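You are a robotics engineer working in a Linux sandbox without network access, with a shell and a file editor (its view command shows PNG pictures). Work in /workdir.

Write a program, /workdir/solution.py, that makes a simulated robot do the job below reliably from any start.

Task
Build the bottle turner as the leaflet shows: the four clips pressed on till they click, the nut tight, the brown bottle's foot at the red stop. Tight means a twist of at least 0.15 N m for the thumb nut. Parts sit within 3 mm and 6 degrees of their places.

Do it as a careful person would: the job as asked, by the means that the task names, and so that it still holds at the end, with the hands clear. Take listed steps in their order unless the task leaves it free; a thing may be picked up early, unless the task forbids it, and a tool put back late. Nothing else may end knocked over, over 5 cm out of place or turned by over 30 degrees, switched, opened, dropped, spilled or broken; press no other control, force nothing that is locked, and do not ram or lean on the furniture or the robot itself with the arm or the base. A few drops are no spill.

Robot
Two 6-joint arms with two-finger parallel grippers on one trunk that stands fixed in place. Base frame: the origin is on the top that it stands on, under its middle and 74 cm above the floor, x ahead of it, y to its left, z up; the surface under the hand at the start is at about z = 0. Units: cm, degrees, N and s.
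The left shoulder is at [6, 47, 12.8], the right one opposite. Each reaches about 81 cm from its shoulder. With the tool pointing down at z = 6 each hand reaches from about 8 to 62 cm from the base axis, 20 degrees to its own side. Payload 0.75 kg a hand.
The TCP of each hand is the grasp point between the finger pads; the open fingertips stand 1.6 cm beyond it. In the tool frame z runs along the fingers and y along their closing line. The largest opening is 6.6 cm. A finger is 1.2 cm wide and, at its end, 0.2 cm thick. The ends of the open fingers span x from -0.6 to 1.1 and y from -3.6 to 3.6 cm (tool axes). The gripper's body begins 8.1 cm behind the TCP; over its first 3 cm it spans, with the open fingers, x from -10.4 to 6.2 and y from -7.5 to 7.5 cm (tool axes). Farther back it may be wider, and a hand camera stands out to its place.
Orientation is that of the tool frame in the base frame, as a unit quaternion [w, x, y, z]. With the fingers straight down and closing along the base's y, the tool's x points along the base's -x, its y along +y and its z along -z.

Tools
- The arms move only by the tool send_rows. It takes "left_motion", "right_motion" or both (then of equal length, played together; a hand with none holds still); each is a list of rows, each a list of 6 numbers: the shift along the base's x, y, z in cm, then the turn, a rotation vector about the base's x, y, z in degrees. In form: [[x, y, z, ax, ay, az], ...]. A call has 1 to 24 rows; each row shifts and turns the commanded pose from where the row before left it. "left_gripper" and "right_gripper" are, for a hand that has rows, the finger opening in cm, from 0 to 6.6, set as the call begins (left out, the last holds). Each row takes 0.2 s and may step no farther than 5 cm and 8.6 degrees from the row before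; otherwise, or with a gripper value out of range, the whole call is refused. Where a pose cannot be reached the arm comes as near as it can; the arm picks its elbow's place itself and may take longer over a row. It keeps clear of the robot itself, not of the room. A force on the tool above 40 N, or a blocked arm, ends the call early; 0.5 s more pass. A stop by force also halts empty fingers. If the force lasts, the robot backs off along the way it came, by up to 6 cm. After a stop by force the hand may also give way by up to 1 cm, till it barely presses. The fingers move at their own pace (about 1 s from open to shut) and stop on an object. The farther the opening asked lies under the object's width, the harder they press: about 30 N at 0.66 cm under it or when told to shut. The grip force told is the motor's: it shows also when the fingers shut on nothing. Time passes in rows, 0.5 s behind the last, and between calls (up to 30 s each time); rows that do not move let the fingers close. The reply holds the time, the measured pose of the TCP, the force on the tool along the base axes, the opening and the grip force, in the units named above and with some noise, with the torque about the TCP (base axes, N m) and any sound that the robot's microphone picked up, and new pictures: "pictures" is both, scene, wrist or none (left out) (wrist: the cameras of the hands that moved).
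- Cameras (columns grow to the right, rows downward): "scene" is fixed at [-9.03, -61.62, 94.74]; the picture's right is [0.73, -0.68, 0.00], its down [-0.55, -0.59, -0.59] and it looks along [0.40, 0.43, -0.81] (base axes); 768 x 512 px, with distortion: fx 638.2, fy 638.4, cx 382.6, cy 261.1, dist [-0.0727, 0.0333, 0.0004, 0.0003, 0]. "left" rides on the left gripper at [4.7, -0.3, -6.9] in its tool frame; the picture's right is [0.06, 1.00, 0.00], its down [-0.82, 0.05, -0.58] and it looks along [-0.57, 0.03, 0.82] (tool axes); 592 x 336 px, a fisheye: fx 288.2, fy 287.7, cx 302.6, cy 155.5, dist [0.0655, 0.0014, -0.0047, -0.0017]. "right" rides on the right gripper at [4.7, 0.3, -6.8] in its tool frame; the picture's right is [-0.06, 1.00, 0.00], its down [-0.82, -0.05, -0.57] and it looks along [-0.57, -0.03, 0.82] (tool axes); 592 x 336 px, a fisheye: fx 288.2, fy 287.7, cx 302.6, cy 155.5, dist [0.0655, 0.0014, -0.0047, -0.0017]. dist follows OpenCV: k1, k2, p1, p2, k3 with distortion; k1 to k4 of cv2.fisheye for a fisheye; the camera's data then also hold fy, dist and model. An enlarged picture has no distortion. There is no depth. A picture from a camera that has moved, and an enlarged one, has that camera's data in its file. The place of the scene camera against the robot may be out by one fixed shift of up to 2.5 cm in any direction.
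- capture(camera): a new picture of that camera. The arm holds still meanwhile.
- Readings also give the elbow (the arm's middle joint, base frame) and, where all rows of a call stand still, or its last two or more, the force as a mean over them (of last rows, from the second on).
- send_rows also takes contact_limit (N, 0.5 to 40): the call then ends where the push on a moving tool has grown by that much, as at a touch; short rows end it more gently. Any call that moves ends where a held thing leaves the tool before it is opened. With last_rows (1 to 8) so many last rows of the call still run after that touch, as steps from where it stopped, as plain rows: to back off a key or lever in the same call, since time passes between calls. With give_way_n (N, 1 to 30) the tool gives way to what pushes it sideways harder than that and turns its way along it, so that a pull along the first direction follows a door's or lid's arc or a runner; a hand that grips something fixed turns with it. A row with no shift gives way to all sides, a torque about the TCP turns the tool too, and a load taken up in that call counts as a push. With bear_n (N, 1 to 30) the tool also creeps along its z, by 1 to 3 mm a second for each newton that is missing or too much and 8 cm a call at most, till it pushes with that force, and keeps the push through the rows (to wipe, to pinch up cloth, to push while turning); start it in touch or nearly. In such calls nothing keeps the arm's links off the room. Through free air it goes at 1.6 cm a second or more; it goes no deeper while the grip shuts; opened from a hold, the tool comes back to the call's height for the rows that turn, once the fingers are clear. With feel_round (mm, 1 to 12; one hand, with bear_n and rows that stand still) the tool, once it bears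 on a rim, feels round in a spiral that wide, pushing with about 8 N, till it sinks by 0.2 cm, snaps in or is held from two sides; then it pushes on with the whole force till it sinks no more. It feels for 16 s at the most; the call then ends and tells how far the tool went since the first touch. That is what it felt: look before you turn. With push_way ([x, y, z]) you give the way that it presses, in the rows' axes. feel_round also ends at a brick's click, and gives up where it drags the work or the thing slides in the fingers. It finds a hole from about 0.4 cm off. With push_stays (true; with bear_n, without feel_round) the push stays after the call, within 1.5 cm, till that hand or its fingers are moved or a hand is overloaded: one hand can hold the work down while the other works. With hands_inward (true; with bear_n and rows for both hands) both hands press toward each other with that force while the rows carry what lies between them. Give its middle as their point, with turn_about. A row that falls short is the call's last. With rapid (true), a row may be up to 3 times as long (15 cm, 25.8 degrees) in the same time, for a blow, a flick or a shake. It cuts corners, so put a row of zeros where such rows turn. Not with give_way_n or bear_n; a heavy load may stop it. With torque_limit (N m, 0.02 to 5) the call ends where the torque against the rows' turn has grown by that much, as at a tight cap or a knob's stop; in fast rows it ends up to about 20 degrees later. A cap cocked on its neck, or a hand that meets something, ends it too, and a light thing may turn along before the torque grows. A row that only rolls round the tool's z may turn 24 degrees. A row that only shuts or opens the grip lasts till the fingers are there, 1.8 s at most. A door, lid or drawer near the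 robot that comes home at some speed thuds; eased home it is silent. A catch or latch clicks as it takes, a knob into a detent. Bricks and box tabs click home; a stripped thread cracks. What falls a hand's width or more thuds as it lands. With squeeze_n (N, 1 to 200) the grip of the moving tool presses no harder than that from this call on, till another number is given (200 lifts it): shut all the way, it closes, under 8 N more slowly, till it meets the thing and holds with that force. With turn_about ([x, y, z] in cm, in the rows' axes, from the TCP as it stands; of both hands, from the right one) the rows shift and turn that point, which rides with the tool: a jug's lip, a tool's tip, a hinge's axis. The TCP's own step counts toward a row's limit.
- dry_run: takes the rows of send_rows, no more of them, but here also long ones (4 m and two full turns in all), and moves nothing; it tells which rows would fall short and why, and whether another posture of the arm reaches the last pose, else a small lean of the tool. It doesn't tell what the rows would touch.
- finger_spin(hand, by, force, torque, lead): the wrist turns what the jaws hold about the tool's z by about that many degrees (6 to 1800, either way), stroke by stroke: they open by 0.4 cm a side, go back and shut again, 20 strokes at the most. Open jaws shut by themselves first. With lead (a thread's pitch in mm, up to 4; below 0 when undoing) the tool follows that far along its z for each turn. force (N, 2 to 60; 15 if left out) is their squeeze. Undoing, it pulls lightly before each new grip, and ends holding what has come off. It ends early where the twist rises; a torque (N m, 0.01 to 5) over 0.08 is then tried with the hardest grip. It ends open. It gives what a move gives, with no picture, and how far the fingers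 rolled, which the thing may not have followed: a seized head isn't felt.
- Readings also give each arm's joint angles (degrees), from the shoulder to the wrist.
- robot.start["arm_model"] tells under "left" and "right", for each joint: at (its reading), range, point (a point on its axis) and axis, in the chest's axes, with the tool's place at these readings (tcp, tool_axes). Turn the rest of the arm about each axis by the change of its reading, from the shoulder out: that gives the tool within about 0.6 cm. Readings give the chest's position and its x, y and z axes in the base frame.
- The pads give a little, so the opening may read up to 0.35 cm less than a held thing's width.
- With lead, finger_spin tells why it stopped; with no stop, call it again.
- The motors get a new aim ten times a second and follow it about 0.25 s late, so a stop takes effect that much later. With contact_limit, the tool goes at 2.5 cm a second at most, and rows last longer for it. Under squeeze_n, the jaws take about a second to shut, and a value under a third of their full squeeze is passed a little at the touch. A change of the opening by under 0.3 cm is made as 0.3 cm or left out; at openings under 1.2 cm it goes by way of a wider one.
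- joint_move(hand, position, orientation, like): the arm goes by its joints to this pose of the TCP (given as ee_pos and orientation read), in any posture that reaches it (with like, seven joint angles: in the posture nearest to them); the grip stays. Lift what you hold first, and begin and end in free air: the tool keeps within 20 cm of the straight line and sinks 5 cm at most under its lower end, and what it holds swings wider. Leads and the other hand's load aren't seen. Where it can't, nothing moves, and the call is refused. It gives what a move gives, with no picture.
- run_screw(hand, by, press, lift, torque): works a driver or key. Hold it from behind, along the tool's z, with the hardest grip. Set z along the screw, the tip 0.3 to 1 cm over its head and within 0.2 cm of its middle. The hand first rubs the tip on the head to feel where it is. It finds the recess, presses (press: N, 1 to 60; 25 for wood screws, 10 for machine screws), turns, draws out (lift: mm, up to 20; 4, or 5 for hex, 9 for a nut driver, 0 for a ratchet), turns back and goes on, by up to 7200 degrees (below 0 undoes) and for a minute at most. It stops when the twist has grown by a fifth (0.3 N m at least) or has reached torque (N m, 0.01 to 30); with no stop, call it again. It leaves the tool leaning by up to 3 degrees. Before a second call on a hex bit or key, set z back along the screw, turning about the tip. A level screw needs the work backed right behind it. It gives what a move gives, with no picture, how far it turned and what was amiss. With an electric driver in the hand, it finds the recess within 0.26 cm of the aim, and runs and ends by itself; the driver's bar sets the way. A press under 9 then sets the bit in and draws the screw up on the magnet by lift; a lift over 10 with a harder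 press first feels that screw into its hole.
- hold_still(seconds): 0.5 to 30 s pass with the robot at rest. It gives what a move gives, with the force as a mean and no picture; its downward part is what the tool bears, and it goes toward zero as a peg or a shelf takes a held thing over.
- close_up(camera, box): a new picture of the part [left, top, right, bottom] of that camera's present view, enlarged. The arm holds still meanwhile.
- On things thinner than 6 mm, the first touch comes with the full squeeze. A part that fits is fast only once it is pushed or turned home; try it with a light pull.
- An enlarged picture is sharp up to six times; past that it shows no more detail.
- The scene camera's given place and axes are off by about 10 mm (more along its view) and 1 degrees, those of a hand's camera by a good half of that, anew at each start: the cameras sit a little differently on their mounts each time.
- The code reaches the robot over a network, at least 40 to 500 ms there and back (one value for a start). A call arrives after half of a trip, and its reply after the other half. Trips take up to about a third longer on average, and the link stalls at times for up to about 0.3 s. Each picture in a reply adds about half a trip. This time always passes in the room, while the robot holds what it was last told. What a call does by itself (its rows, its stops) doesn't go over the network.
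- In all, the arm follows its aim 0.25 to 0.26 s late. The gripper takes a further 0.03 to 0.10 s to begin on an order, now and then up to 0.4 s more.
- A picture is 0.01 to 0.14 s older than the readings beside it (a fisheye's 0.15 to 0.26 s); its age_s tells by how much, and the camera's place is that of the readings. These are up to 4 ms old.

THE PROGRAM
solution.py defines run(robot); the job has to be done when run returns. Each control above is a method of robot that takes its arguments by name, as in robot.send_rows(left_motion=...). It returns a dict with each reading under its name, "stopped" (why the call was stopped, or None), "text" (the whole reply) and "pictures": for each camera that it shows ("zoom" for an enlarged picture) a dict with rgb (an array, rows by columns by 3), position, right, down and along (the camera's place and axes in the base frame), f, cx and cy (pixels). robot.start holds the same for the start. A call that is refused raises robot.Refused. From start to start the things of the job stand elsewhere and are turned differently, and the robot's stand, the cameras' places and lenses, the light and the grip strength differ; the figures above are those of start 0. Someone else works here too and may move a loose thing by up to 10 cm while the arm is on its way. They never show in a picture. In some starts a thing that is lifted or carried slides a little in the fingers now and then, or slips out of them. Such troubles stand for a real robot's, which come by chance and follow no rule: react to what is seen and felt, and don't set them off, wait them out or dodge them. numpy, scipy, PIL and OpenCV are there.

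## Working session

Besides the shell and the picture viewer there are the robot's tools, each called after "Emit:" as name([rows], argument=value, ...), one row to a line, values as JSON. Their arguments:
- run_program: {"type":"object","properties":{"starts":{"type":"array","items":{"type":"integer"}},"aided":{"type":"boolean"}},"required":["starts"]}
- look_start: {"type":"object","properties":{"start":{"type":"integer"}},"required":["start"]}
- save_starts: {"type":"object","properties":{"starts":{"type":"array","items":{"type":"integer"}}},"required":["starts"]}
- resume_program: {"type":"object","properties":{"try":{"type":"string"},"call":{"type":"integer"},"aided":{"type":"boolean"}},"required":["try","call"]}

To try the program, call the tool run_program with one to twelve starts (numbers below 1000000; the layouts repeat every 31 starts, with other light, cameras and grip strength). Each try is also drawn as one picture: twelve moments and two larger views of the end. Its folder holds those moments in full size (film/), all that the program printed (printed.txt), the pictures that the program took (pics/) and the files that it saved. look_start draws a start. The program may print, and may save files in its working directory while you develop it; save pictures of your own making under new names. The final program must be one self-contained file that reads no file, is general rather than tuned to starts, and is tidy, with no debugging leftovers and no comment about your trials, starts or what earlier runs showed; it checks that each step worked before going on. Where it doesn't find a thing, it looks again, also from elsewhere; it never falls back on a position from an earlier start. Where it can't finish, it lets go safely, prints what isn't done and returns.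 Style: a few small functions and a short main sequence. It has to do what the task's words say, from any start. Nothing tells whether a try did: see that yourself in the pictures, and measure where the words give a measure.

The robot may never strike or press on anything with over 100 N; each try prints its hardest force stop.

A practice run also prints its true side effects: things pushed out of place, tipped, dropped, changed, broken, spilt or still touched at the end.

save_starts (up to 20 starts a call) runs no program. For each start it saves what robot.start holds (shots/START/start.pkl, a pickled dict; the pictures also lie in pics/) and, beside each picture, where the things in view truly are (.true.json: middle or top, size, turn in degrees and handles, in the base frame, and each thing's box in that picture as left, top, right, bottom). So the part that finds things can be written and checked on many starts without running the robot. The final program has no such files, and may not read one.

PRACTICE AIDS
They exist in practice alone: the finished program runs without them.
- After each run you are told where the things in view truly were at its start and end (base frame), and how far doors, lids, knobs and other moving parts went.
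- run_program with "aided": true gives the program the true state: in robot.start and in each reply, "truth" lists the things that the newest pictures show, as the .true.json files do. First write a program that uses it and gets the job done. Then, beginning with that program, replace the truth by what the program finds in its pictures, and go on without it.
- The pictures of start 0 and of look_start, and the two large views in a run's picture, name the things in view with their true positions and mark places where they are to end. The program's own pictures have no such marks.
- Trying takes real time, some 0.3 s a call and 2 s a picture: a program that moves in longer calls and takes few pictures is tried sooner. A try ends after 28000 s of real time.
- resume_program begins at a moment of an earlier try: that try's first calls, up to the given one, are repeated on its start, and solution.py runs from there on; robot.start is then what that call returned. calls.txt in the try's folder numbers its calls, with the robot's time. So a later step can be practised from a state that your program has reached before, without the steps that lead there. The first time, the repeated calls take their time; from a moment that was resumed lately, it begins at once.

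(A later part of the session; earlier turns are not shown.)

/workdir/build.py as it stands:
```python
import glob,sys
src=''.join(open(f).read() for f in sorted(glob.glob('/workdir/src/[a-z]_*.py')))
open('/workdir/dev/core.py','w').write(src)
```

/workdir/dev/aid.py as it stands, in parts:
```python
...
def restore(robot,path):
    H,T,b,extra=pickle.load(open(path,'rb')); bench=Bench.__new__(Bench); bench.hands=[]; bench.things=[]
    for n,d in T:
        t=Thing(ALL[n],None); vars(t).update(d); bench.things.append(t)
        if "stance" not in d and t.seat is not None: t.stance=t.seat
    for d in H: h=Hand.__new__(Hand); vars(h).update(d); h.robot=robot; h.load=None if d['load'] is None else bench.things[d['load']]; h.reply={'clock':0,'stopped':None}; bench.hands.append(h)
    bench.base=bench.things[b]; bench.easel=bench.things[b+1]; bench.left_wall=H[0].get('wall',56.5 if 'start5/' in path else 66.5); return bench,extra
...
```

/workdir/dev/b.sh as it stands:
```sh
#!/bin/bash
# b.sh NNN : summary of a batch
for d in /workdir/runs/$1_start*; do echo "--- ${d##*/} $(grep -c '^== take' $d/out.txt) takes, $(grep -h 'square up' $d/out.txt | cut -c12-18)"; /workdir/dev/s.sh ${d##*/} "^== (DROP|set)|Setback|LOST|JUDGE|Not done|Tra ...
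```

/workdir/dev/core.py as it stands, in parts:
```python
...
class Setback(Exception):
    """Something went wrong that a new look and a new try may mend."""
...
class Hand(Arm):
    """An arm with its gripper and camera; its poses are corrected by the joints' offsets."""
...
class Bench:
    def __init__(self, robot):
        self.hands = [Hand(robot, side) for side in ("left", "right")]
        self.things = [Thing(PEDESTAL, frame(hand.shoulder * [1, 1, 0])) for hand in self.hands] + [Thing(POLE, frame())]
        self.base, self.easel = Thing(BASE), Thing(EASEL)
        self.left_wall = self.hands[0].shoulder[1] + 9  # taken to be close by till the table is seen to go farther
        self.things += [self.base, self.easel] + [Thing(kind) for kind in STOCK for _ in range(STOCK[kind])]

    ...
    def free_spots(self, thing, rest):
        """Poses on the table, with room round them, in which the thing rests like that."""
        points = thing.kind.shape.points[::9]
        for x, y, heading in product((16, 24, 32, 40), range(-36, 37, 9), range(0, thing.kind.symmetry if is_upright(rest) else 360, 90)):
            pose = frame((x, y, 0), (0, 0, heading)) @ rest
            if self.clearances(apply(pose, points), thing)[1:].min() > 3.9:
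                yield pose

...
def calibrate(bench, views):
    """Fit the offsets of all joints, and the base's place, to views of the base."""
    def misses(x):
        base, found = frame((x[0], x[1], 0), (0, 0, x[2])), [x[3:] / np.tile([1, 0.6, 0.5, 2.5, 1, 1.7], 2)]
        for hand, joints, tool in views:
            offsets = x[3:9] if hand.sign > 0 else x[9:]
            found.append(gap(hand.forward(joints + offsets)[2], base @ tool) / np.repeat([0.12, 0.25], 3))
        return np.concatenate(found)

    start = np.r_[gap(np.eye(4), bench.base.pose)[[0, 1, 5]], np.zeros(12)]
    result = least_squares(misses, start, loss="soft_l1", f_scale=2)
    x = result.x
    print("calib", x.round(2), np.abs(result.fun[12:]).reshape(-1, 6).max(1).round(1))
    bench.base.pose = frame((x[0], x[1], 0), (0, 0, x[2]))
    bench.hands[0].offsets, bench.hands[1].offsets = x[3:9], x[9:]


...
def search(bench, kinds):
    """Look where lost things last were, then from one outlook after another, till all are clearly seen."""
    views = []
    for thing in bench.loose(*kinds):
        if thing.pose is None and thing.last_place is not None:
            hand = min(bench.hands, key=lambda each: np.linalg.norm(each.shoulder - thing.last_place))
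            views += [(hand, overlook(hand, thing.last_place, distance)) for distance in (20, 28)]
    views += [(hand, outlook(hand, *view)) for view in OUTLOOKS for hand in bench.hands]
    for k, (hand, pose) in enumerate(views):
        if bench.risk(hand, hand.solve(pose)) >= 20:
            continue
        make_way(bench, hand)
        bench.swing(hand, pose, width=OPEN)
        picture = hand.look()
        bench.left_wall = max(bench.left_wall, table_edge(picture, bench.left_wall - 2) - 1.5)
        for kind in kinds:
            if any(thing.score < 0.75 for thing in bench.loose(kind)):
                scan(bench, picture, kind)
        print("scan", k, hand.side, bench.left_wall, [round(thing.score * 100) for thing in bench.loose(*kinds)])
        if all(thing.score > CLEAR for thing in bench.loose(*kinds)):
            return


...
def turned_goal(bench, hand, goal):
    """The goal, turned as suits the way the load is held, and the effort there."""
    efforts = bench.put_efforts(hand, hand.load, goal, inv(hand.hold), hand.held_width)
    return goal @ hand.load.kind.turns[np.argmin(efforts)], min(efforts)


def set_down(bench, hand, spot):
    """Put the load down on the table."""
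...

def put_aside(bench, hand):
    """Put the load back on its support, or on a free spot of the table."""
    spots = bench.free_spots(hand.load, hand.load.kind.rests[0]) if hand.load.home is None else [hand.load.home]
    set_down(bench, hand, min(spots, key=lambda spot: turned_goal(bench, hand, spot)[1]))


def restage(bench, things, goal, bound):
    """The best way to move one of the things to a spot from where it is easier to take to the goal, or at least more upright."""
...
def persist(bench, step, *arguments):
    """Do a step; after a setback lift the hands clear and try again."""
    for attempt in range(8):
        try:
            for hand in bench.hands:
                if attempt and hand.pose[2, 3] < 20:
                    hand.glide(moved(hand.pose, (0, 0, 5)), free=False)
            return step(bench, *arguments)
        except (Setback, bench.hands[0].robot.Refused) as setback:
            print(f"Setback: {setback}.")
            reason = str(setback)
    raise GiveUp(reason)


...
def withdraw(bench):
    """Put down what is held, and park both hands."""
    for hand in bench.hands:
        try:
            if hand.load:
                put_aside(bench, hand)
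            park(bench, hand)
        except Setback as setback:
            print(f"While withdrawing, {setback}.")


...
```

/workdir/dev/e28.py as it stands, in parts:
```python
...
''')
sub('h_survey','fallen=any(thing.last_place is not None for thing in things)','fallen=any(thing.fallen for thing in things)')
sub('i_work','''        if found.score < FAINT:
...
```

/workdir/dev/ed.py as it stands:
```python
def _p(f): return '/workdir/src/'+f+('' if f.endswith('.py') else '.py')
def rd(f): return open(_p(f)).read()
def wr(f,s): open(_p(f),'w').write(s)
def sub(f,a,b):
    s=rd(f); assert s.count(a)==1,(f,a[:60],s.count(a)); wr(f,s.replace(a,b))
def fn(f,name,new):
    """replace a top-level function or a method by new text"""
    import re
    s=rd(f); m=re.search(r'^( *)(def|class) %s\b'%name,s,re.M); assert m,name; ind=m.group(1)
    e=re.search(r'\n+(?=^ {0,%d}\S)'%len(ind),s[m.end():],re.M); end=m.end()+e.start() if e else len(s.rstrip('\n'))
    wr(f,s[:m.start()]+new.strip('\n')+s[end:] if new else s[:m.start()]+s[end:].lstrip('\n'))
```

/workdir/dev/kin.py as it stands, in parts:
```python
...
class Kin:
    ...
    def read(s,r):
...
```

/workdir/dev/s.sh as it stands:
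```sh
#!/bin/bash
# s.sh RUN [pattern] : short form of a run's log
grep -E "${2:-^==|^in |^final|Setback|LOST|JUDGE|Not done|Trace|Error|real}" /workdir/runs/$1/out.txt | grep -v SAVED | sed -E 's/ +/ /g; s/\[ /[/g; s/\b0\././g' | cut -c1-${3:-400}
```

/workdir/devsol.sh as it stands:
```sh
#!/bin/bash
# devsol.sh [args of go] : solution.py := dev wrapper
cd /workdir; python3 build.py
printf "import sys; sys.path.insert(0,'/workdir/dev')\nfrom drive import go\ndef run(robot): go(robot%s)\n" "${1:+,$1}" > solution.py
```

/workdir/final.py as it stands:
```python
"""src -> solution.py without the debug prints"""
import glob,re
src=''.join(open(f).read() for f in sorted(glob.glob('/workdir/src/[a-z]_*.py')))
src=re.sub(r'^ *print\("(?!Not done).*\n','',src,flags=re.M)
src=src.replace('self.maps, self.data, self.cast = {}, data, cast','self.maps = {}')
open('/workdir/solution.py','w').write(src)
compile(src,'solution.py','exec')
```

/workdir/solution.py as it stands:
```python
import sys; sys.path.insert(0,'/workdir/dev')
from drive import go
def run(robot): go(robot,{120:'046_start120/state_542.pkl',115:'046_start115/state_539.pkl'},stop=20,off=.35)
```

Emit:
resume_program(try="046_start120", call=542, aided=true)

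```text
start 120: the program ran to its end; ended at 957 s after 62 calls; force stops 0; side effects: none; picture: runs/048_start120/film.png
truly, at the start (base frame, cm): turner base middle [34.5, 1.5, 2.3], turned -97.0 degrees; bearing block middle [26.3, 50.1, 2.5], turned -76.0 degrees; bearing block middle [18.8, 26.4, 2.5], turned -108.0 degrees; bearing block middle [35.4, 26.1, 2.5], turned -123.0 degrees; bearing block middle [32.5, 22.3, 2.5], turned -92.0 degrees; roller middle [43.8, 38.8, 2.3], turned -88.0 degrees; roller middle [50.2, 39.1, 2.3], turned -88.0 degrees; small brown bottle middle [46.4, -36.5, 3.7], turned -87.0 degrees; stop peg middle [33.0, -24.7, 4.7], turned 98.0 degrees; hopper post middle [33.9, -31.3, 7.2], turned -82.0 degrees; hopper arm middle [23.4, -33.4, 0.6], turned -151.0 degrees; sand hopper middle [34.9, -39.1, 3.7], turned 98.0 degrees; catch pan middle [13.0, -8.2, 1.5], turned -106.0 degrees; bearing clip middle [37.2, 35.3, 0.7], turned -117.0 degrees; bearing clip middle [18.0, 33.3, 0.7], turned -87.0 degrees; bearing clip middle [21.5, 37.4, 0.7], turned -99.0 degrees
truly, at the end (base frame, cm): turner base middle [34.5, 1.5, 2.3], turned -97.0 degrees; bearing block middle [31.7, 15.4, 3.7], turned -97.0 degrees; bearing block middle [34.7, -1.9, 3.7], turned -97.0 degrees; bearing block middle [36.9, 14.7, 3.7], turned -97.0 degrees; bearing block middle [29.5, -1.2, 3.7], turned -97.0 degrees; roller middle [35.8, 6.3, 5.4], turned -97.0 degrees; roller middle [30.5, 7.1, 5.4], turned -97.0 degrees; small brown bottle middle [32.6, 1.9, 8.7], turned -97.0 degrees; stop peg middle [34.0, 12.7, 5.4], turned 178.0 degrees; hopper post middle [39.0, -6.9, 7.9], turned -97.0 degrees; hopper arm middle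 [23.4, -33.4, 0.6], turned -151.0 degrees; sand hopper middle [34.9, -39.1, 3.7], turned 98.0 degrees; catch pan middle [31.2, -8.1, 2.7], turned -98.0 degrees; bearing clip middle [34.8, -1.9, 6.0], turned -97.0 degrees; bearing clip middle [36.9, 14.7, 6.0], turned 83.0 degrees; bearing clip middle [29.5, -1.2, 6.0], turned 83.0 degrees
```

```bash
cd /workdir; cut -c1-330 runs/048_start120/out.txt | sed -E 's/ +/ /g'
```

```text
== SAVED 542 19 lay_bottle 857.0 857.0
== take bottle right cost 0.4 lean 12 5.8 6.6 [ 46.54 -36.27 3.7 ] 857.0 542
see 0.86 0.82 1042 [-0.37 -0.09 0.21 -0.06 0.09 -0.43]
 settle 1 [ 0.02 0.03 -0.16]
see 0.87 0.87 1173 [ 0.01 -0.06 0.02 -0.21 0. 0.04]
 settle 1 [ 0.04 0.08 -0.06]
 settle 1 [ 0.03 -0.09 -0.02]
grip 5.7 [ 0.1 -0.01 0.01 0.14 -0.07 0.26]
== insert bottle effort 0.3 552
held 0.72 0.72 1115 [-0.04 0.01 -0.03 0.07 0.26 -0.05] 
base 1.00 0.99 0.13 0.06 [-0.01 0.09 0.02 0.03 -0.08 -0.25]
 hover [ 1.09 0.07 5.62 -0.08 0.06 -0.19]
held 0.71 0.71 1115 [ 0. 0. -0. 0.06 0.08 0. ] 
base 1.00 1.00 0.11 0.07 [-0.02 -0.07 -0.02 0.01 0.01 0.06]
 hover [0.98 0.04 5.04 0.03 0.1 0.16]
held 0.70 0.70 1115 [-0. -0. -0. 0.08 0.01 -0.01] 
base 1.00 1.00 0.10 0.35 [ 0. 0.01 -0.02 0.04 0. -0.04]
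 hover [0.86 0.09 4.37 0.26 0.26 0.07]
 settle 0 [-0.09 0.01 -0.07]
 sink 0 [ 0.8 0.04 3.98 0.01 0. -0.07] [-4.4, -10.2, -2.7] 
 sink 0 [ 0.76 0.06 3.43 0.09 0.09 -0.14] [2.4, 4.4, 2.7] 
 sink 0 [0.51 0.1 3.14 0.11 0.09 0.03] [-8.9, -16.7, -5.4] 
 sink 0 [ 0.4 0.12 2.51 0.1 0.25 -0.03] [2.1, 1.8, 2.0] 
 sink 0 [ 0.37 0.1 1.94 0.11 0.08 -0.07] [2.4, 2.1, 1.9] 
 sink 0 [ 0.33 0.03 1.22 -0.05 0.07 -0.11] [1.3, 3.4, 1.6] 
 sink 0 [ 0.11 0.05 0.76 0.16 0.31 -0.33] [0.8, 0.3, 2.5] 
 sink 0 [ 0.13 -0.01 0.53 -0.05 0.06 -0.15] [-4.2, -9.7, -3.7] 
held 0.64 0.64 1115 [-0. -0. -0.01 0.02 0.04 -0.04] 
base 1.00 1.00 0.10 0.19 [ 0.02 0.06 0.01 0.08 -0.03 0.2 ]
in [ 0.19 -0.07 0.53 -0.04 -0.02 0.06]
 settle 1 [-0.01 0.02 0.09]
base 1.00 0.99 0.20 0.09 [-0.03 -0. 0.03 0.11 -0.17 -0.15]
final 0.55 0.51 1009 [ 0.41 0.18 0.03 1.16 0.26 -1.35] 0.51 
base 0.99 0.99 0.17 0.07 [ 0.04 0.05 -0.02 0.03 0. 0.23]
foot left 90 0.71 [ 0.44 -0. -0.07 0.02 -0.03 -0.18] 579
== take bottle left cost 0.1 lean 0 5.8 6.6 [32.62 2.1 8.65] 915.3 579
see 0.60 0.53 1088 [ 0.09 -0.6 0.1 -0.04 -0.05 -0.55]
 settle 1 [-0.06 0.12 0.06]
see 0.55 0.52 1192 [-0.03 -0.08 -0.13 -0.31 0.05 0.21]
 settle 1 [ 0.01 0.04 -0.01]
 settle 1 [ 0.02 -0.08 0.02]
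grip 5.65 [-0.07 0.03 -0.03 -0.2 -0.26 -0.1 ]
 settle 3 [ 0.09 -0.08 0.2 ]
base 0.99 0.98 0.17 0.08 [ 0.03 0.02 -0.01 -0. 0.02 0. ]
foot left 90 0.72 [-0.04 0.02 -0.1 0.03 0.03 0.13] 599
Not done: dev stop. Still to fit: hopper, hopper arm, thumb nut
JUDGE(mm) 15 bloc -1,1,-0 y0 t0; bloc -0,0,-0 y0 t1; bloc 0,2,-0 y0 t0; bloc -1,-0,-0 y0 t0; roll 1,1,-0 y0 t6; roll -1,-1,-0 y0 t11; bott -1,1,0 y0 t0; peg -1,1,-0 t0; post -0,-0,-0 y0 t0; arm 282,-84,-128 y36 t0 !!; hopp 324,73,-109 t0 !!; pan -1,-1,-0 y-1 t0; clip -1,1,-1 y0 t1; clip 0,2,-1 y0 t0; clip -1,-0,-1 y0 t0
real 62 s
```

```bash
cd /workdir/dev; python3 - <<'E'
from ed import *
sub('g_bench','''        self.hands = [Hand(robot, side) for side in ("left", "right")]''','''        self.robot, self.hands = robot, [Hand(robot, side) for side in ("left", "right")]''')
sub('j_main','except (Setback, bench.hands[0].robot.Refused) as setback:','except (Setback, bench.robot.Refused) as setback:')
sub('j_main','        except Setback as setback:\n            print(f"While','        except (Setback, bench.robot.Refused) as setback:\n            print(f"While')
fn('i_work','put_aside','''def put_aside(bench, hand):
    """Put the load back on its support, or on a free spot of the table."""
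    thing = hand.load
    spots = list(bench.free_spots(thing, thing.kind.rests[0])) if thing.home is None else [thing.home]
    if not spots:
        raise Setback(f"there is no room to put the {thing.kind.name} down")
    set_down(bench, hand, min(spots, key=lambda spot: turned_goal(bench, hand, spot)[1]))''')
sub('h_survey','for k, (hand, pose) in enumerate(views):','for hand, pose in views:')
sub('h_survey','print("scan", k, hand.side,','print("scan", hand.side,')
sub('h_survey','''    result = least_squares(misses, start, loss="soft_l1", f_scale=2)
    x = result.x
    print("calib", x.round(2), np.abs(result.fun[12:]).reshape(-1, 6).max(1).round(1))''','''    x = least_squares(misses, start, loss="soft_l1", f_scale=2).x
    print("calib", x.round(2), np.abs(misses(x)[12:]).reshape(-1, 6).max(1).round(1))''')
s=open('aid.py').read(); s=s.replace("bench=Bench.__new__(Bench);","bench=Bench.__new__(Bench); bench.robot=robot;"); open('aid.py','w').write(s)
E
cd ..; python3 final.py; python3 -m pyflakes solution.py 2>&1 | head; awk 'length>130{print FILENAME":"FNR": "length}' solution.py | wc -l; awk 'length>120' solution.py | wc -l; grep -n "print(" solution.py; ./devsol.sh
```

```text
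python3.13: No module named pyflakes
7
36
1491:            print(f"Setback: {setback}.")
1521:            print(f"While withdrawing, {setback}.")
1531:        print(f"Not done: {reason}. Still to fit:", ", ".join(thing.kind.name for thing in bench.loose(*STOCK)))
```

Emit:
run_program(starts=[124,125,126,127,128,129,130,131,132,133,134,135], aided=true)

```text
start 124: the program ran to its end; ended at 1509 s after 905 calls; force stops 0; side effects: none; picture: runs/049_start124/film.png
truly, at the start (base frame, cm): turner base middle [36.8, -5.2, 2.3], turned -107.0 degrees; bearing block middle [26.9, 39.8, 2.5], turned -71.0 degrees; bearing block middle [30.4, 29.8, 2.5], turned -123.0 degrees; bearing block middle [19.7, 10.0, 2.5], turned -57.0 degrees; bearing block middle [29.7, 16.4, 2.5], turned -88.0 degrees; roller middle [41.4, 29.0, 2.3], turned -85.0 degrees; roller middle [47.7, 29.5, 2.3], turned -85.0 degrees; small brown bottle middle [51.9, -45.1, 3.7], turned -122.0 degrees; stop peg middle [33.6, -28.7, 4.7], turned 99.0 degrees; hopper post middle [34.6, -35.3, 7.2], turned -81.0 degrees; hopper arm middle [26.0, -39.0, 0.6], turned -164.0 degrees; sand hopper middle [35.9, -43.0, 3.7], turned 99.0 degrees; catch pan middle [19.0, -27.0, 1.5], turned -78.0 degrees; bearing clip middle [17.1, 37.3, 0.7], turned -64.0 degrees; bearing clip middle [23.5, 31.6, 0.7], turned -100.0 degrees; bearing clip middle [17.0, 14.8, 0.7], turned -121.0 degrees
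truly, at the end (base frame, cm): turner base middle [36.8, -5.2, 2.3], turned -107.0 degrees; bearing block middle [36.2, 8.9, 3.7], turned -107.0 degrees; bearing block middle [41.3, 7.4, 3.7], turned -107.0 degrees; bearing block middle [36.4, -8.7, 3.7], turned -107.0 degrees; bearing block middle [31.3, -7.1, 3.7], turned -107.0 degrees; roller middle [38.9, -0.8, 5.4], turned -107.0 degrees; roller middle [33.7, 0.9, 5.4], turned -107.0 degrees; small brown bottle middle [34.9, -4.6, 8.7], turned -106.0 degrees; stop peg middle [38.1, 5.9, 5.4], turned 133.0 degrees; hopper post middle [39.7, -14.3, 7.9], turned -107.0 degrees; hopper arm middle [35.9, -13.0, 13.3], turned -109.0 degrees; sand hopper middle [32.5, -11.8, 14.5], turned 157.0 degrees; catch pan middle [32.0, -14.2, 2.7], turned -107.0 degrees; bearing clip middle [36.5, -8.7, 6.0], turned -107.0 degrees; bearing clip middle [31.3, -7.1, 6.0], turned 74.0 degrees; bearing clip middle [41.3, 7.4, 6.0], turned -106.0 degrees

start 125: the program ran to its end; ended at 1563 s after 809 calls; force stops 0; side effects: none; picture: runs/049_start125/film.png
truly, at the start (base frame, cm): turner base middle [30.8, 3.0, 2.3], turned -81.0 degrees; bearing block middle [31.9, 51.1, 2.5], turned -127.0 degrees; bearing block middle [34.5, 27.4, 2.5], turned -111.0 degrees; bearing block middle [18.5, 25.3, 2.5], turned -113.0 degrees; bearing block middle [28.9, 28.1, 2.5], turned -69.0 degrees; roller middle [45.6, 37.3, 2.3], turned -77.0 degrees; roller middle [51.9, 38.8, 2.3], turned -77.0 degrees; small brown bottle middle [47.2, -36.2, 3.7], turned -65.0 degrees; stop peg middle [35.0, -23.8, 4.7], turned 91.0 degrees; hopper post middle [35.2, -30.5, 7.2], turned -89.0 degrees; hopper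 arm middle [24.4, -35.1, 0.6], turned 168.0 degrees; sand hopper middle [35.3, -38.3, 3.7], turned 91.0 degrees; catch pan middle [16.3, -22.5, 1.5], turned -85.0 degrees; bearing clip middle [19.4, 41.1, 0.7], turned -123.0 degrees; bearing clip middle [28.5, 42.3, 0.7], turned -88.0 degrees; bearing clip middle [12.1, 25.1, 0.7], turned -128.0 degrees
truly, at the end (base frame, cm): turner base middle [30.8, 3.0, 2.3], turned -81.0 degrees; bearing block middle [32.0, -0.3, 3.8], turned 99.0 degrees; bearing block middle [24.1, 15.5, 3.7], turned -81.0 degrees; bearing block middle [26.7, -1.1, 3.7], turned -81.0 degrees; bearing block middle [29.3, 16.3, 3.7], turned -80.0 degrees; roller middle [30.8, 8.0, 5.4], turned -80.0 degrees; roller middle [25.3, 7.3, 5.4], turned -81.0 degrees; small brown bottle middle [28.8, 2.7, 8.6], turned -80.0 degrees; stop peg middle [27.0, 13.6, 5.4], turned -166.0 degrees; hopper post middle [37.3, -3.8, 7.9], turned -81.0 degrees; hopper arm middle [33.5, -4.4, 13.3], turned -82.0 degrees; sand hopper middle [29.9, -5.0, 14.5], turned 130.0 degrees; catch pan middle [30.3, -7.1, 2.7], turned -81.0 degrees; bearing clip middle [32.2, -0.2, 6.1], turned 100.0 degrees; bearing clip middle [26.7, -1.1, 6.0], turned -81.0 degrees; bearing clip middle [29.3, 16.3, 6.0], turned -82.0 degrees

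start 126: the program ran to its end; ended at 1594 s after 850 calls; force stops 0; side effects: none; picture: runs/049_start126/film.png
truly, at the start (base frame, cm): turner base middle [31.3, 4.1, 2.3], turned -107.0 degrees; bearing block middle [32.6, 48.0, 2.5], turned -78.0 degrees; bearing block middle [17.4, 33.9, 2.5], turned -71.0 degrees; bearing block middle [38.9, 36.6, 2.5], turned -85.0 degrees; bearing block middle [35.1, 29.1, 2.5], turned -96.0 degrees; roller middle [50.4, 37.0, 2.3], turned -90.0 degrees; roller middle [56.8, 37.0, 2.3], turned -90.0 degrees; small brown bottle middle [44.3, -37.5, 3.7], turned -91.0 degrees; stop peg middle [36.5, -27.1, 4.7], turned 84.0 degrees; hopper post middle [35.8, -33.8, 7.2], turned -96.0 degrees; hopper arm middle [13.2, -23.7, 0.6], turned -152.0 degrees; sand hopper middle [35.0, -41.6, 3.7], turned 84.0 degrees; catch pan middle [23.2, -20.9, 1.5], turned -105.0 degrees; bearing clip middle [31.0, 33.8, 0.7], turned -94.0 degrees; bearing clip middle [12.6, 36.2, 0.7], turned -122.0 degrees; bearing clip middle [36.2, 39.8, 0.7], turned -93.0 degrees
truly, at the end (base frame, cm): turner base middle [31.3, 4.1, 2.3], turned -107.0 degrees; bearing block middle [30.9, 0.6, 3.7], turned -107.0 degrees; bearing block middle [25.8, 2.2, 3.7], turned -107.0 degrees; bearing block middle [35.9, 16.7, 3.7], turned -107.0 degrees; bearing block middle [30.8, 18.3, 3.7], turned -107.0 degrees; roller middle [33.4, 8.6, 5.4], turned -107.0 degrees; roller middle [28.3, 10.3, 5.4], turned -107.0 degrees; small brown bottle middle [29.4, 4.8, 8.7], turned -107.0 degrees; stop peg middle [32.6, 15.3, 5.4], turned 180.0 degrees; hopper post middle [34.1, -4.9, 7.9], turned -107.0 degrees; hopper arm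 middle [30.3, -3.7, 13.3], turned -108.0 degrees; sand hopper middle [26.9, -2.6, 14.5], turned 144.0 degrees; catch pan middle [26.3, -4.8, 2.7], turned -107.0 degrees; bearing clip middle [35.9, 16.7, 6.0], turned -107.0 degrees; bearing clip middle [31.0, 0.6, 6.0], turned -106.0 degrees; bearing clip middle [25.8, 2.2, 6.0], turned -107.0 degrees

start 127: the program ran to its end; ended at 1298 s after 814 calls; force stops 0; side effects: none; picture: runs/049_start127/film.png
truly, at the start (base frame, cm): turner base middle [31.5, 2.6, 2.3], turned -102.0 degrees; bearing block middle [30.1, 50.0, 2.5], turned -117.0 degrees; bearing block middle [29.3, 42.6, 2.5], turned -73.0 degrees; bearing block middle [30.5, 24.1, 2.5], turned -90.0 degrees; bearing block middle [29.0, 28.6, 2.5], turned -86.0 degrees; roller middle [41.5, 41.3, 2.3], turned -113.0 degrees; roller middle [47.4, 38.8, 2.3], turned -113.0 degrees; small brown bottle middle [44.1, -35.2, 3.7], turned -82.0 degrees; stop peg middle [34.6, -24.4, 4.7], turned 82.0 degrees; hopper post middle [33.7, -31.0, 7.2], turned -98.0 degrees; hopper arm middle [21.3, -36.8, 0.6], turned -167.0 degrees; sand hopper middle [32.7, -38.7, 3.7], turned 82.0 degrees; catch pan middle [23.7, -22.0, 1.5], turned -84.0 degrees; bearing clip middle [14.7, 33.6, 0.7], turned -108.0 degrees; bearing clip middle [29.3, 32.8, 0.7], turned -118.0 degrees; bearing clip middle [24.2, 37.7, 0.7], turned -93.0 degrees
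truly, at the end (base frame, cm): turner base middle [31.5, 2.6, 2.3], turned -102.0 degrees; bearing block middle [29.8, 16.7, 3.7], turned -103.0 degrees; bearing block middle [34.9, 15.6, 3.7], turned -102.0 degrees; bearing block middle [26.2, 0.3, 3.8], turned -102.0 degrees; bearing block middle [31.5, -0.8, 3.7], turned -102.0 degrees; roller middle [33.2, 7.3, 5.4], turned 78.0 degrees; roller middle [27.9, 8.4, 5.4], turned 77.0 degrees; small brown bottle middle [29.5, 3.0, 8.6], turned -102.0 degrees; stop peg middle [31.9, 13.8, 5.4], turned 160.0 degrees; hopper post middle [35.2, -6.1, 7.9], turned -102.0 degrees; hopper arm middle [31.3, -5.3, 13.3], turned -103.0 degrees; sand hopper middle [27.8, -4.5, 14.5], turned 116.0 degrees; catch pan middle [27.5, -6.7, 2.7], turned -102.0 degrees; bearing clip middle [31.5, -0.8, 6.0], turned 80.0 degrees; bearing clip middle [35.0, 15.6, 6.0], turned -102.0 degrees; bearing clip middle [26.1, 0.3, 6.1], turned -101.0 degrees

start 128: the program ran to its end; ended at 1519 s after 894 calls; force stops 0; side effects: none; picture: runs/049_start128/film.png
truly, at the start (base frame, cm): turner base middle [33.3, 2.6, 2.3], turned -80.0 degrees; bearing block middle [32.4, 47.2, 2.5], turned -61.0 degrees; bearing block middle [35.7, 29.1, 2.5], turned -111.0 degrees; bearing block middle [33.1, 38.2, 2.5], turned -70.0 degrees; bearing block middle [30.2, 30.9, 2.5], turned -106.0 degrees; roller middle [46.6, 36.5, 2.3], turned -64.0 degrees; roller middle [52.3, 39.2, 2.3], turned -64.0 degrees; small brown bottle middle [46.0, -37.2, 3.7], turned -82.0 degrees; stop peg middle [35.9, -19.5, 4.7], turned 79.0 degrees; hopper post middle [34.6, -26.1, 7.2], turned -101.0 degrees; hopper arm middle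 [13.0, -30.1, 0.6], turned 177.0 degrees; sand hopper middle [33.2, -33.7, 3.7], turned 79.0 degrees; catch pan middle [13.8, -14.9, 1.5], turned -119.0 degrees; bearing clip middle [17.8, 45.3, 0.7], turned -61.0 degrees; bearing clip middle [24.8, 38.3, 0.7], turned -77.0 degrees; bearing clip middle [11.2, 26.5, 0.7], turned -108.0 degrees
truly, at the end (base frame, cm): turner base middle [33.3, 2.6, 2.3], turned -80.0 degrees; bearing block middle [29.3, -1.6, 3.8], turned -80.0 degrees; bearing block middle [31.7, 15.9, 3.7], turned -80.0 degrees; bearing block middle [34.6, -0.6, 3.7], turned -80.0 degrees; bearing block middle [26.5, 15.0, 3.7], turned -81.0 degrees; roller middle [33.2, 7.6, 5.4], turned -80.0 degrees; roller middle [27.8, 6.6, 5.4], turned -81.0 degrees; small brown bottle middle [31.3, 2.3, 8.6], turned -80.0 degrees; stop peg middle [29.5, 13.1, 5.4], turned 179.0 degrees; hopper post middle [40.0, -4.2, 7.9], turned -80.0 degrees; hopper arm middle [36.1, -4.8, 13.3], turned -81.0 degrees; sand hopper middle [32.5, -5.3, 14.5], turned 116.0 degrees; catch pan middle [33.1, -7.6, 2.7], turned -80.0 degrees; bearing clip middle [34.6, -0.6, 6.0], turned -80.0 degrees; bearing clip middle [29.1, -1.6, 6.1], turned -80.0 degrees; bearing clip middle [26.5, 15.0, 6.0], turned -80.0 degrees

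start 129: the program ran to its end; ended at 1557 s after 919 calls; force stops 1, the hardest at 40 N; side effects: none; picture: runs/049_start129/film.png
truly, at the start (base frame, cm): turner base middle [37.9, -6.2, 2.3], turned -96.0 degrees; bearing block middle [29.6, 40.1, 2.5], turned -113.0 degrees; bearing block middle [19.5, 29.1, 2.5], turned -50.0 degrees; bearing block middle [17.5, 16.9, 2.5], turned -124.0 degrees; bearing block middle [23.8, 12.3, 2.5], turned -57.0 degrees; roller middle [48.0, 29.3, 2.3], turned -112.0 degrees; roller middle [54.0, 27.0, 2.3], turned -112.0 degrees; small brown bottle middle [47.5, -44.2, 3.7], turned -112.0 degrees; stop peg middle [33.1, -31.7, 4.7], turned 101.0 degrees; hopper post middle [34.4, -38.3, 7.2], turned -79.0 degrees; hopper arm middle [11.7, -30.9, 0.6], turned 160.0 degrees; sand hopper middle [35.9, -45.9, 3.7], turned 101.0 degrees; catch pan middle [22.4, -31.3, 1.5], turned -57.0 degrees; bearing clip middle [15.5, 38.5, 0.7], turned -98.0 degrees; bearing clip middle [34.3, 17.3, 0.7], turned -53.0 degrees; bearing clip middle [26.5, 21.1, 0.7], turned -127.0 degrees
truly, at the end (base frame, cm): turner base middle [37.9, -6.2, 2.3], turned -96.0 degrees; bearing block middle [39.9, 7.1, 3.7], turned -95.0 degrees; bearing block middle [34.7, 7.6, 3.7], turned -96.0 degrees; bearing block middle [33.0, -9.1, 3.7], turned -96.0 degrees; bearing block middle [38.3, -9.6, 3.8], turned -96.0 degrees; roller middle [33.8, -0.8, 5.4], turned -96.0 degrees; roller middle [39.2, -1.1, 5.4], turned -95.0 degrees; small brown bottle middle [36.0, -5.9, 8.7], turned -95.0 degrees; stop peg middle [37.1, 5.0, 5.4], turned 139.0 degrees; hopper post middle [42.5, -14.5, 7.9], turned -96.0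 degrees; hopper arm middle [38.6, -14.1, 13.3], turned -97.0 degrees; sand hopper middle [35.0, -13.7, 14.5], turned 144.0 degrees; catch pan middle [34.9, -15.9, 2.7], turned -96.0 degrees; bearing clip middle [38.4, -9.6, 6.1], turned 84.0 degrees; bearing clip middle [34.7, 7.6, 6.0], turned -97.0 degrees; bearing clip middle [33.0, -9.1, 6.0], turned -95.0 degrees

start 130: the program ran to its end; ended at 1564 s after 849 calls; force stops 0; side effects: none; picture: runs/049_start130/film.png
truly, at the start (base frame, cm): turner base middle [36.5, -2.6, 2.3], turned -84.0 degrees; bearing block middle [29.9, 33.8, 2.5], turned -126.0 degrees; bearing block middle [34.1, 28.0, 2.5], turned -79.0 degrees; bearing block middle [18.0, 21.6, 2.5], turned -72.0 degrees; bearing block middle [31.9, 19.3, 2.5], turned -111.0 degrees; roller middle [43.4, 29.4, 2.3], turned -106.0 degrees; roller middle [49.5, 27.7, 2.3], turned -106.0 degrees; small brown bottle middle [44.1, -32.9, 3.7], turned -95.0 degrees; stop peg middle [33.2, -31.2, 4.7], turned 91.0 degrees; hopper post middle [33.2, -37.9, 7.2], turned -89.0 degrees; hopper arm middle [17.6, -33.7, 0.6], turned 150.0 degrees; sand hopper middle [33.3, -45.7, 3.7], turned 91.0 degrees; catch pan middle [20.0, -21.3, 1.5], turned -128.0 degrees; bearing clip middle [16.3, 33.6, 0.7], turned -128.0 degrees; bearing clip middle [20.7, 29.1, 0.7], turned -70.0 degrees; bearing clip middle [27.4, 27.9, 0.7], turned -99.0 degrees
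truly, at the end (base frame, cm): turner base middle [36.5, -2.6, 2.3], turned -84.0 degrees; bearing block middle [30.5, 10.2, 3.7], turned -84.0 degrees; bearing block middle [37.6, -5.9, 3.8], turned -84.0 degrees; bearing block middle [35.7, 10.8, 3.7], turned -83.0 degrees; bearing block middle [32.3, -6.5, 3.7], turned -84.0 degrees; roller middle [36.7, 2.5, 5.4], turned -83.0 degrees; roller middle [31.3, 1.7, 5.4], turned -84.0 degrees; small brown bottle middle [34.6, -2.8, 8.7], turned -83.0 degrees; stop peg middle [33.4, 8.2, 5.4], turned 154.0 degrees; hopper post middle [42.7, -9.8, 7.9], turned -84.0 degrees; hopper arm middle [38.8, -10.2, 13.3], turned -85.0 degrees; sand hopper middle [35.1, -10.5, 14.5], turned 146.0 degrees; catch pan middle [35.6, -12.7, 2.7], turned -84.0 degrees; bearing clip middle [37.7, -5.8, 6.1], turned 96.0 degrees; bearing clip middle [32.3, -6.5, 6.0], turned 96.0 degrees; bearing clip middle [30.5, 10.2, 6.0], turned -83.0 degrees

start 131: the program ran to its end; ended at 1434 s after 876 calls; force stops 0; side effects: none; picture: runs/049_start131/film.png
truly, at the start (base frame, cm): turner base middle [34.5, -5.3, 2.3], turned -80.0 degrees; bearing block middle [19.1, 25.2, 2.5], turned -96.0 degrees; bearing block middle [31.8, 20.4, 2.5], turned -94.0 degrees; bearing block middle [35.4, 28.2, 2.5], turned -61.0 degrees; bearing block middle [31.7, 14.4, 2.5], turned -98.0 degrees; roller middle [45.5, 27.8, 2.3], turned -97.0 degrees; roller middle [51.9, 27.1, 2.3], turned -97.0 degrees; small brown bottle middle [46.0, -43.7, 3.7], turned -88.0 degrees; stop peg middle [35.9, -30.9, 4.7], turned 82.0 degrees; hopper post middle [35.0, -37.6, 7.2], turned -98.0 degrees; hopper arm middle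 [26.1, -47.3, 0.6], turned -174.0 degrees; sand hopper middle [33.9, -45.3, 3.7], turned 82.0 degrees; catch pan middle [15.3, -21.8, 1.5], turned -66.0 degrees; bearing clip middle [14.8, 35.8, 0.7], turned -118.0 degrees; bearing clip middle [12.4, 26.4, 0.7], turned -79.0 degrees; bearing clip middle [29.6, 24.5, 0.7], turned -61.0 degrees
truly, at the end (base frame, cm): turner base middle [34.5, -5.3, 2.3], turned -80.0 degrees; bearing block middle [32.8, 8.0, 3.7], turned -80.0 degrees; bearing block middle [27.6, 7.0, 3.7], turned -80.0 degrees; bearing block middle [35.8, -8.6, 3.7], turned -80.0 degrees; bearing block middle [30.6, -9.5, 3.7], turned -80.0 degrees; roller middle [34.4, -0.4, 5.4], turned -80.0 degrees; roller middle [29.0, -1.4, 5.4], turned -80.0 degrees; small brown bottle middle [32.6, -5.6, 8.7], turned -79.0 degrees; stop peg middle [30.6, 5.2, 5.4], turned 144.0 degrees; hopper post middle [41.3, -12.0, 7.9], turned -80.0 degrees; hopper arm middle [37.4, -12.7, 13.3], turned -81.0 degrees; sand hopper middle [33.8, -13.3, 14.5], turned 118.0 degrees; catch pan middle [34.3, -15.6, 2.7], turned -80.0 degrees; bearing clip middle [35.8, -8.6, 6.0], turned -80.0 degrees; bearing clip middle [30.5, -9.5, 6.0], turned -80.0 degrees; bearing clip middle [27.6, 7.0, 6.0], turned -80.0 degrees

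start 132: the program ran to its end; ended at 1634 s after 849 calls; force stops 0; side effects: none; picture: runs/049_start132/film.png
truly, at the start (base frame, cm): turner base middle [32.2, 4.6, 2.3], turned -73.0 degrees; bearing block middle [19.1, 46.0, 2.5], turned -118.0 degrees; bearing block middle [32.0, 37.9, 2.5], turned -74.0 degrees; bearing block middle [30.1, 32.0, 2.5], turned -100.0 degrees; bearing block middle [33.2, 28.6, 2.5], turned -96.0 degrees; roller middle [39.7, 34.9, 2.3], turned -95.0 degrees; roller middle [46.1, 34.4, 2.3], turned -95.0 degrees; small brown bottle middle [51.2, -32.3, 3.7], turned -84.0 degrees; stop peg middle [34.9, -23.8, 4.7], turned 80.0 degrees; hopper post middle [33.8, -30.4, 7.2], turned -100.0 degrees; hopper arm middle [22.5, -26.4, 0.6], turned 168.0 degrees; sand hopper middle [32.5, -38.1, 3.7], turned 80.0 degrees; catch pan middle [13.6, -10.2, 1.5], turned -101.0 degrees; bearing clip middle [31.4, 47.9, 0.7], turned -55.0 degrees; bearing clip middle [23.3, 38.6, 0.7], turned -67.0 degrees; bearing clip middle [21.8, 30.7, 0.7], turned -85.0 degrees
truly, at the end (base frame, cm): turner base middle [32.2, 4.6, 2.3], turned -73.0 degrees; bearing block middle [23.9, 16.1, 3.7], turned -74.0 degrees; bearing block middle [33.8, 1.5, 3.8], turned -73.0 degrees; bearing block middle [28.6, 0.0, 3.7], turned -74.0 degrees; bearing block middle [29.0, 17.6, 3.7], turned -73.0 degrees; roller middle [31.5, 9.5, 5.4], turned -73.0 degrees; roller middle [26.2, 7.9, 5.4], turned -74.0 degrees; small brown bottle middle [30.3, 4.1, 8.6], turned -73.0 degrees; stop peg middle [27.1, 14.6, 5.4], turned 143.0 degrees; hopper post middle [39.6, -1.3, 7.9], turned -73.0 degrees; hopper arm middle [35.8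, -2.5, 13.3], turned -74.0 degrees; sand hopper middle [32.3, -3.4, 14.5], turned 126.0 degrees; catch pan middle [33.2, -5.5, 2.7], turned -73.0 degrees; bearing clip middle [28.6, 0.0, 6.0], turned -73.0 degrees; bearing clip middle [34.0, 1.6, 6.1], turned -73.0 degrees; bearing clip middle [29.0, 17.6, 6.0], turned -73.0 degrees

start 133: the program ran to its end; ended at 1547 s after 872 calls; force stops 0; side effects: none; picture: runs/049_start133/film.png
truly, at the start (base frame, cm): turner base middle [30.9, 7.3, 2.3], turned -78.0 degrees; bearing block middle [29.6, 46.5, 2.5], turned -75.0 degrees; bearing block middle [35.5, 33.1, 2.5], turned -119.0 degrees; bearing block middle [27.8, 30.5, 2.5], turned -86.0 degrees; bearing block middle [33.8, 27.5, 2.5], turned -95.0 degrees; roller middle [45.5, 37.4, 2.3], turned -66.0 degrees; roller middle [51.3, 39.9, 2.3], turned -66.0 degrees; small brown bottle middle [50.9, -33.6, 3.7], turned -75.0 degrees; stop peg middle [36.8, -19.0, 4.7], turned 88.0 degrees; hopper post middle [36.6, -25.7, 7.2], turned -92.0 degrees; hopper arm middle [28.2, -38.3, 0.6], turned -154.0 degrees; sand hopper middle [36.3, -33.5, 3.7], turned 88.0 degrees; catch pan middle [18.9, -24.2, 1.5], turned -92.0 degrees; bearing clip middle [17.6, 32.1, 0.7], turned -91.0 degrees; bearing clip middle [14.4, 37.6, 0.7], turned -72.0 degrees; bearing clip middle [28.4, 37.7, 0.7], turned -110.0 degrees
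truly, at the end (base frame, cm): turner base middle [30.9, 7.3, 2.3], turned -78.0 degrees; bearing block middle [23.5, 19.4, 3.7], turned -78.0 degrees; bearing block middle [28.7, 20.6, 3.7], turned -78.0 degrees; bearing block middle [32.3, 4.1, 3.8], turned -78.0 degrees; bearing block middle [27.0, 3.0, 3.7], turned -78.0 degrees; roller middle [30.7, 12.2, 5.4], turned -78.0 degrees; roller middle [25.2, 11.0, 5.4], turned -78.0 degrees; small brown bottle middle [29.0, 6.8, 8.6], turned -78.0 degrees; stop peg middle [26.6, 17.6, 5.4], turned -174.0 degrees; hopper post middle [37.8, 0.8, 7.9], turned -78.0 degrees; hopper arm middle [33.9, 0.1, 13.3], turned -79.0 degrees; sand hopper middle [30.4, -0.7, 14.5], turned 129.0 degrees; catch pan middle [31.1, -2.9, 2.7], turned -78.0 degrees; bearing clip middle [27.0, 3.0, 6.0], turned -77.0 degrees; bearing clip middle [32.4, 4.1, 6.1], turned -79.0 degrees; bearing clip middle [28.8, 20.6, 6.1], turned -78.0 degrees

start 134: the program ran to its end; ended at 1466 s after 851 calls; force stops 0; side effects: none; picture: runs/049_start134/film.png
truly, at the start (base frame, cm): turner base middle [31.4, 7.9, 2.3], turned -97.0 degrees; bearing block middle [31.6, 45.1, 2.5], turned -65.0 degrees; bearing block middle [31.3, 38.5, 2.5], turned -109.0 degrees; bearing block middle [29.9, 31.1, 2.5], turned -97.0 degrees; bearing block middle [32.8, 27.7, 2.5], turned -85.0 degrees; roller middle [40.2, 37.8, 2.3], turned -85.0 degrees; roller middle [46.6, 38.4, 2.3], turned -85.0 degrees; small brown bottle middle [44.3, -31.9, 3.7], turned -103.0 degrees; stop peg middle [33.2, -23.0, 4.7], turned 94.0 degrees; hopper post middle [33.7, -29.7, 7.2], turned -86.0 degrees; hopper arm middle [25.3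, -28.4, 0.6], turned -165.0 degrees; sand hopper middle [34.3, -37.5, 3.7], turned 94.0 degrees; catch pan middle [15.4, -12.3, 1.5], turned -67.0 degrees; bearing clip middle [18.3, 38.2, 0.7], turned -115.0 degrees; bearing clip middle [18.6, 28.4, 0.7], turned -89.0 degrees; bearing clip middle [23.4, 35.2, 0.7], turned -105.0 degrees
truly, at the end (base frame, cm): turner base middle [31.4, 7.9, 2.3], turned -97.0 degrees; bearing block middle [26.3, 5.1, 3.7], turned -97.0 degrees; bearing block middle [31.6, 4.4, 3.8], turned -97.0 degrees; bearing block middle [33.7, 21.2, 3.7], turned -97.0 degrees; bearing block middle [28.5, 21.8, 3.7], turned -97.0 degrees; roller middle [32.8, 12.8, 5.4], turned -97.0 degrees; roller middle [27.3, 13.4, 5.4], turned -97.0 degrees; small brown bottle middle [29.5, 8.3, 8.7], turned -97.0 degrees; stop peg middle [30.8, 19.1, 5.4], turned 161.0 degrees; hopper post middle [35.7, -0.5, 7.9], turned -97.0 degrees; hopper arm middle [31.9, 0.0, 13.3], turned -98.0 degrees; sand hopper middle [28.2, 0.5, 14.5], turned 136.0 degrees; catch pan middle [28.1, -1.7, 2.7], turned -97.0 degrees; bearing clip middle [31.8, 4.4, 6.1], turned -97.0 degrees; bearing clip middle [33.7, 21.2, 6.0], turned -97.0 degrees; bearing clip middle [26.3, 5.1, 6.0], turned -98.0 degrees

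start 135: the program ran to its end; ended at 1570 s after 854 calls; force stops 0; side effects: none; picture: runs/049_start135/film.png
truly, at the start (base frame, cm): turner base middle [32.4, -8.8, 2.3], turned -86.0 degrees; bearing block middle [18.4, 37.7, 2.5], turned -64.0 degrees; bearing block middle [29.6, 26.9, 2.5], turned -97.0 degrees; bearing block middle [30.9, 23.4, 2.5], turned -117.0 degrees; bearing block middle [41.7, 11.6, 2.5], turned -104.0 degrees; roller middle [49.8, 27.2, 2.3], turned -94.0 degrees; roller middle [56.1, 26.7, 2.3], turned -94.0 degrees; small brown bottle middle [55.2, -43.2, 3.7], turned -62.0 degrees; stop peg middle [36.7, -37.4, 4.7], turned 89.0 degrees; hopper post middle [36.6, -44.1, 7.2], turned -91.0 degrees; hopper arm middle [27.2, -33.1, 0.6], turned 171.0 degrees; sand hopper middle [36.4, -51.9, 3.7], turned 89.0 degrees; catch pan middle [18.5, -26.7, 1.5], turned -84.0 degrees; bearing clip middle [29.9, 36.3, 0.7], turned -110.0 degrees; bearing clip middle [15.3, 29.1, 0.7], turned -74.0 degrees; bearing clip middle [17.8, 25.4, 0.7], turned -105.0 degrees
truly, at the end (base frame, cm): turner base middle [32.4, -8.8, 2.3], turned -86.0 degrees; bearing block middle [26.8, 4.2, 3.7], turned -86.0 degrees; bearing block middle [28.0, -12.5, 3.7], turned -86.0 degrees; bearing block middle [32.0, 4.6, 3.7], turned -85.0 degrees; bearing block middle [33.3, -12.1, 3.8], turned -86.0 degrees; roller middle [32.8, -3.7, 5.4], turned -85.0 degrees; roller middle [27.3, -4.2, 5.4], turned 94.0 degrees; small brown bottle middle [30.5, -8.9, 8.7], turned -85.0 degrees; stop peg middle [29.6, 2.1, 5.4], turned 97.0 degrees; hopper post middle [38.3, -16.1, 7.9], turned -86.0 degrees; hopper arm middle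 [34.4, -16.3, 13.3], turned -88.0 degrees; sand hopper middle [30.7, -16.5, 14.5], turned 152.0 degrees; catch pan middle [31.2, -18.9, 2.7], turned -86.0 degrees; bearing clip middle [26.8, 4.2, 6.0], turned 94.0 degrees; bearing clip middle [33.5, -12.1, 6.1], turned -86.0 degrees; bearing clip middle [28.0, -12.5, 6.0], turned 94.0 degrees
```

```bash
cd /workdir; dev/b.sh 049; for s in $(seq 124 135); do echo -n "$s: "; grep -E "^foot" runs/049_start$s/out.txt | sed -E 's/ +/ /g' | cut -c6-40 | tr '\n' '|'; grep -oE "bott [^;]*; peg [^;]*" runs/049_start$s/out.txt; done
```

```text
--- 049_start124 20 takes,  0.3052
== set down clip [24. 9. .]
JUDGE(mm) 15 arm -1,-2,-1 y-2 t1; hopp -2,-2,-1 t1 !!; 
--- 049_start125 18 takes,  0.3150
Setback: the clip isn't where it was.
JUDGE(mm) 15 arm -1,-1,-1 y-1 t1; hopp -0,-1,-1 t1; 
--- 049_start126 18 takes,  0.1209
== set down clip [16. 27. .]
JUDGE(mm) 15 arm -0,-3,-1 y-1 t1 !!; hopp -1,-2,-1 t1; 
--- 049_start127 18 takes,  0.2470
== set down hopper arm [16. -27. .6]
JUDGE(mm) 15 arm -0,-2,-1 y-1 t1; hopp -1,-1,-1 t1; 
--- 049_start128 19 takes,  0.2251
== set down clip [16. 27. .]
JUDGE(mm) 15 arm -0,-2,-1 y-1 t1; hopp -2,-2,-1 t1; 
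--- 049_start129 20 takes,  0.2019
      2 Setback: the clip can't be brought to its place as it is held.
== set down clip [16. -9. .]
Setback: the clip needs another grip.
== set down clip [24. 9. .]
== set down thumb nut [24. -36. .]
JUDGE(mm) 15 arm -0,-1,-1 y-1 t1; hopp -0,-1,-1 t1; 
--- 049_start130 20 takes,  0.1325
== set down clip [16. 9. .]
Setback: the clip isn't where it was.
Setback: the clip can't be brought to its place as it is held.
== set down clip [16. -9. .]
Setback: the clip needs another grip.
JUDGE(mm) 15 arm -0,-2,-1 y-1 t1; hopp -1,-2,-1 t1; 
--- 049_start131 21 takes,  -0.109
== set down clip [16. . .]
== set down clip [16. 9. .]
== set down thumb nut [16. -27. .]
JUDGE(mm) 15 arm -0,-1,-1 y-1 t1; hopp -0,-1,-1 t1; 
--- 049_start132 18 takes,  0.1087
Setback: the catch pan isn't where it was.
JUDGE(mm) 15 arm 0,-3,-1 y-1 t1 !!; hopp -1,-2,-1 t1; 
--- 049_start133 20 takes,  0.3141
== set down clip [32. 36. .]
== set down thumb nut [16. -9. .]
JUDGE(mm) 15 arm -1,-2,-1 y-1 t1; hopp -1,-2,-1 t1; 
--- 049_start134 19 takes,  0.1035
== set down clip [16. 27. .]
JUDGE(mm) 15 arm -0,-2,-1 y-1 t1; hopp -1,-3,-1 t1; 
--- 049_start135 21 takes,  0.3535
Setback: the clip isn't where it was.
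      2 Setback: the clip can't be brought to its place as it is held.
== set down clip [16. -9. .]
Setback: the clip needs another grip.
== set down clip [16. . .]
JUDGE(mm) 15 arm -2,-2,-1 y-2 t1; hopp -2,-2,-1 t1 !!; 
124: left 90 0.67 [ 0.21 0.17 0.01 0.06 |left 90 0.67 [-0.16 0.03 -0.03 0.05|left 90 0.65 [-0.04 0.1 -0.01 0.07 |bott 0,0,0 y1 t2; peg 0,-0,0 t0
125: left 0 0.51 [ 0. 0.09 -0.01 0.08 -0|bott 0,-0,-1 y1 t3; peg -1,-1,0 t0
126: left 0 0.54 [-0.08 0.03 -0.07 0. -0|bott -1,-0,0 y0 t3; peg -1,-0,0 t0
127: left 0 0.60 [ 0.01 -0. 0.01 0.02 -0|bott 1,-0,-1 y0 t5; peg -0,1,0 t0
128: left 90 0.77 [ 0.13 0.06 -0.12 0.04|left 90 0.73 [-0.02 0.04 -0.13 0.04|bott -0,-0,-1 y0 t4; peg -0,1,0 t0
129: right 0 0.53 [-0.05 0.04 0.05 -0. 0|bott -0,1,0 y1 t3; peg -1,0,0 t0
130: right 0 0.52 [ 0.06 -0.01 0.02 -0.1|bott 1,1,0 y1 t2; peg -1,0,0 t0
131: right 90 0.66 [ 0.31 0.01 -0.09 0. |right 90 0.68 [ 0.01 0.08 -0.03 -0.|bott 0,1,0 y1 t3; peg -0,-0,0 t0
132: left 0 0.53 [-0. 0.01 -0.09 -0.09 -|bott -0,0,-1 y0 t0; peg -1,0,-0 t0
133: left 0 0.53 [ 0.52 0.08 -0.03 -0.1 |left 90 0.62 [ 0.11 0.08 -0. 0.04 0|bott 1,0,-1 y0 t23; peg 0,-1,0 t0
134: left 0 0.57 [ 0.19 0.03 -0.1 0.06 -|left 90 0.61 [ 0.1 0.08 -0.17 -0.01|bott -1,1,0 y0 t4; peg -0,0,-0 t0
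135: right 90 0.67 [ 0.26 0.01 0.02 0.04|right 90 0.65 [ 0.02 0.09 0.03 0.03|bott 0,1,0 y1 t4; peg -1,-0,0 t0
```

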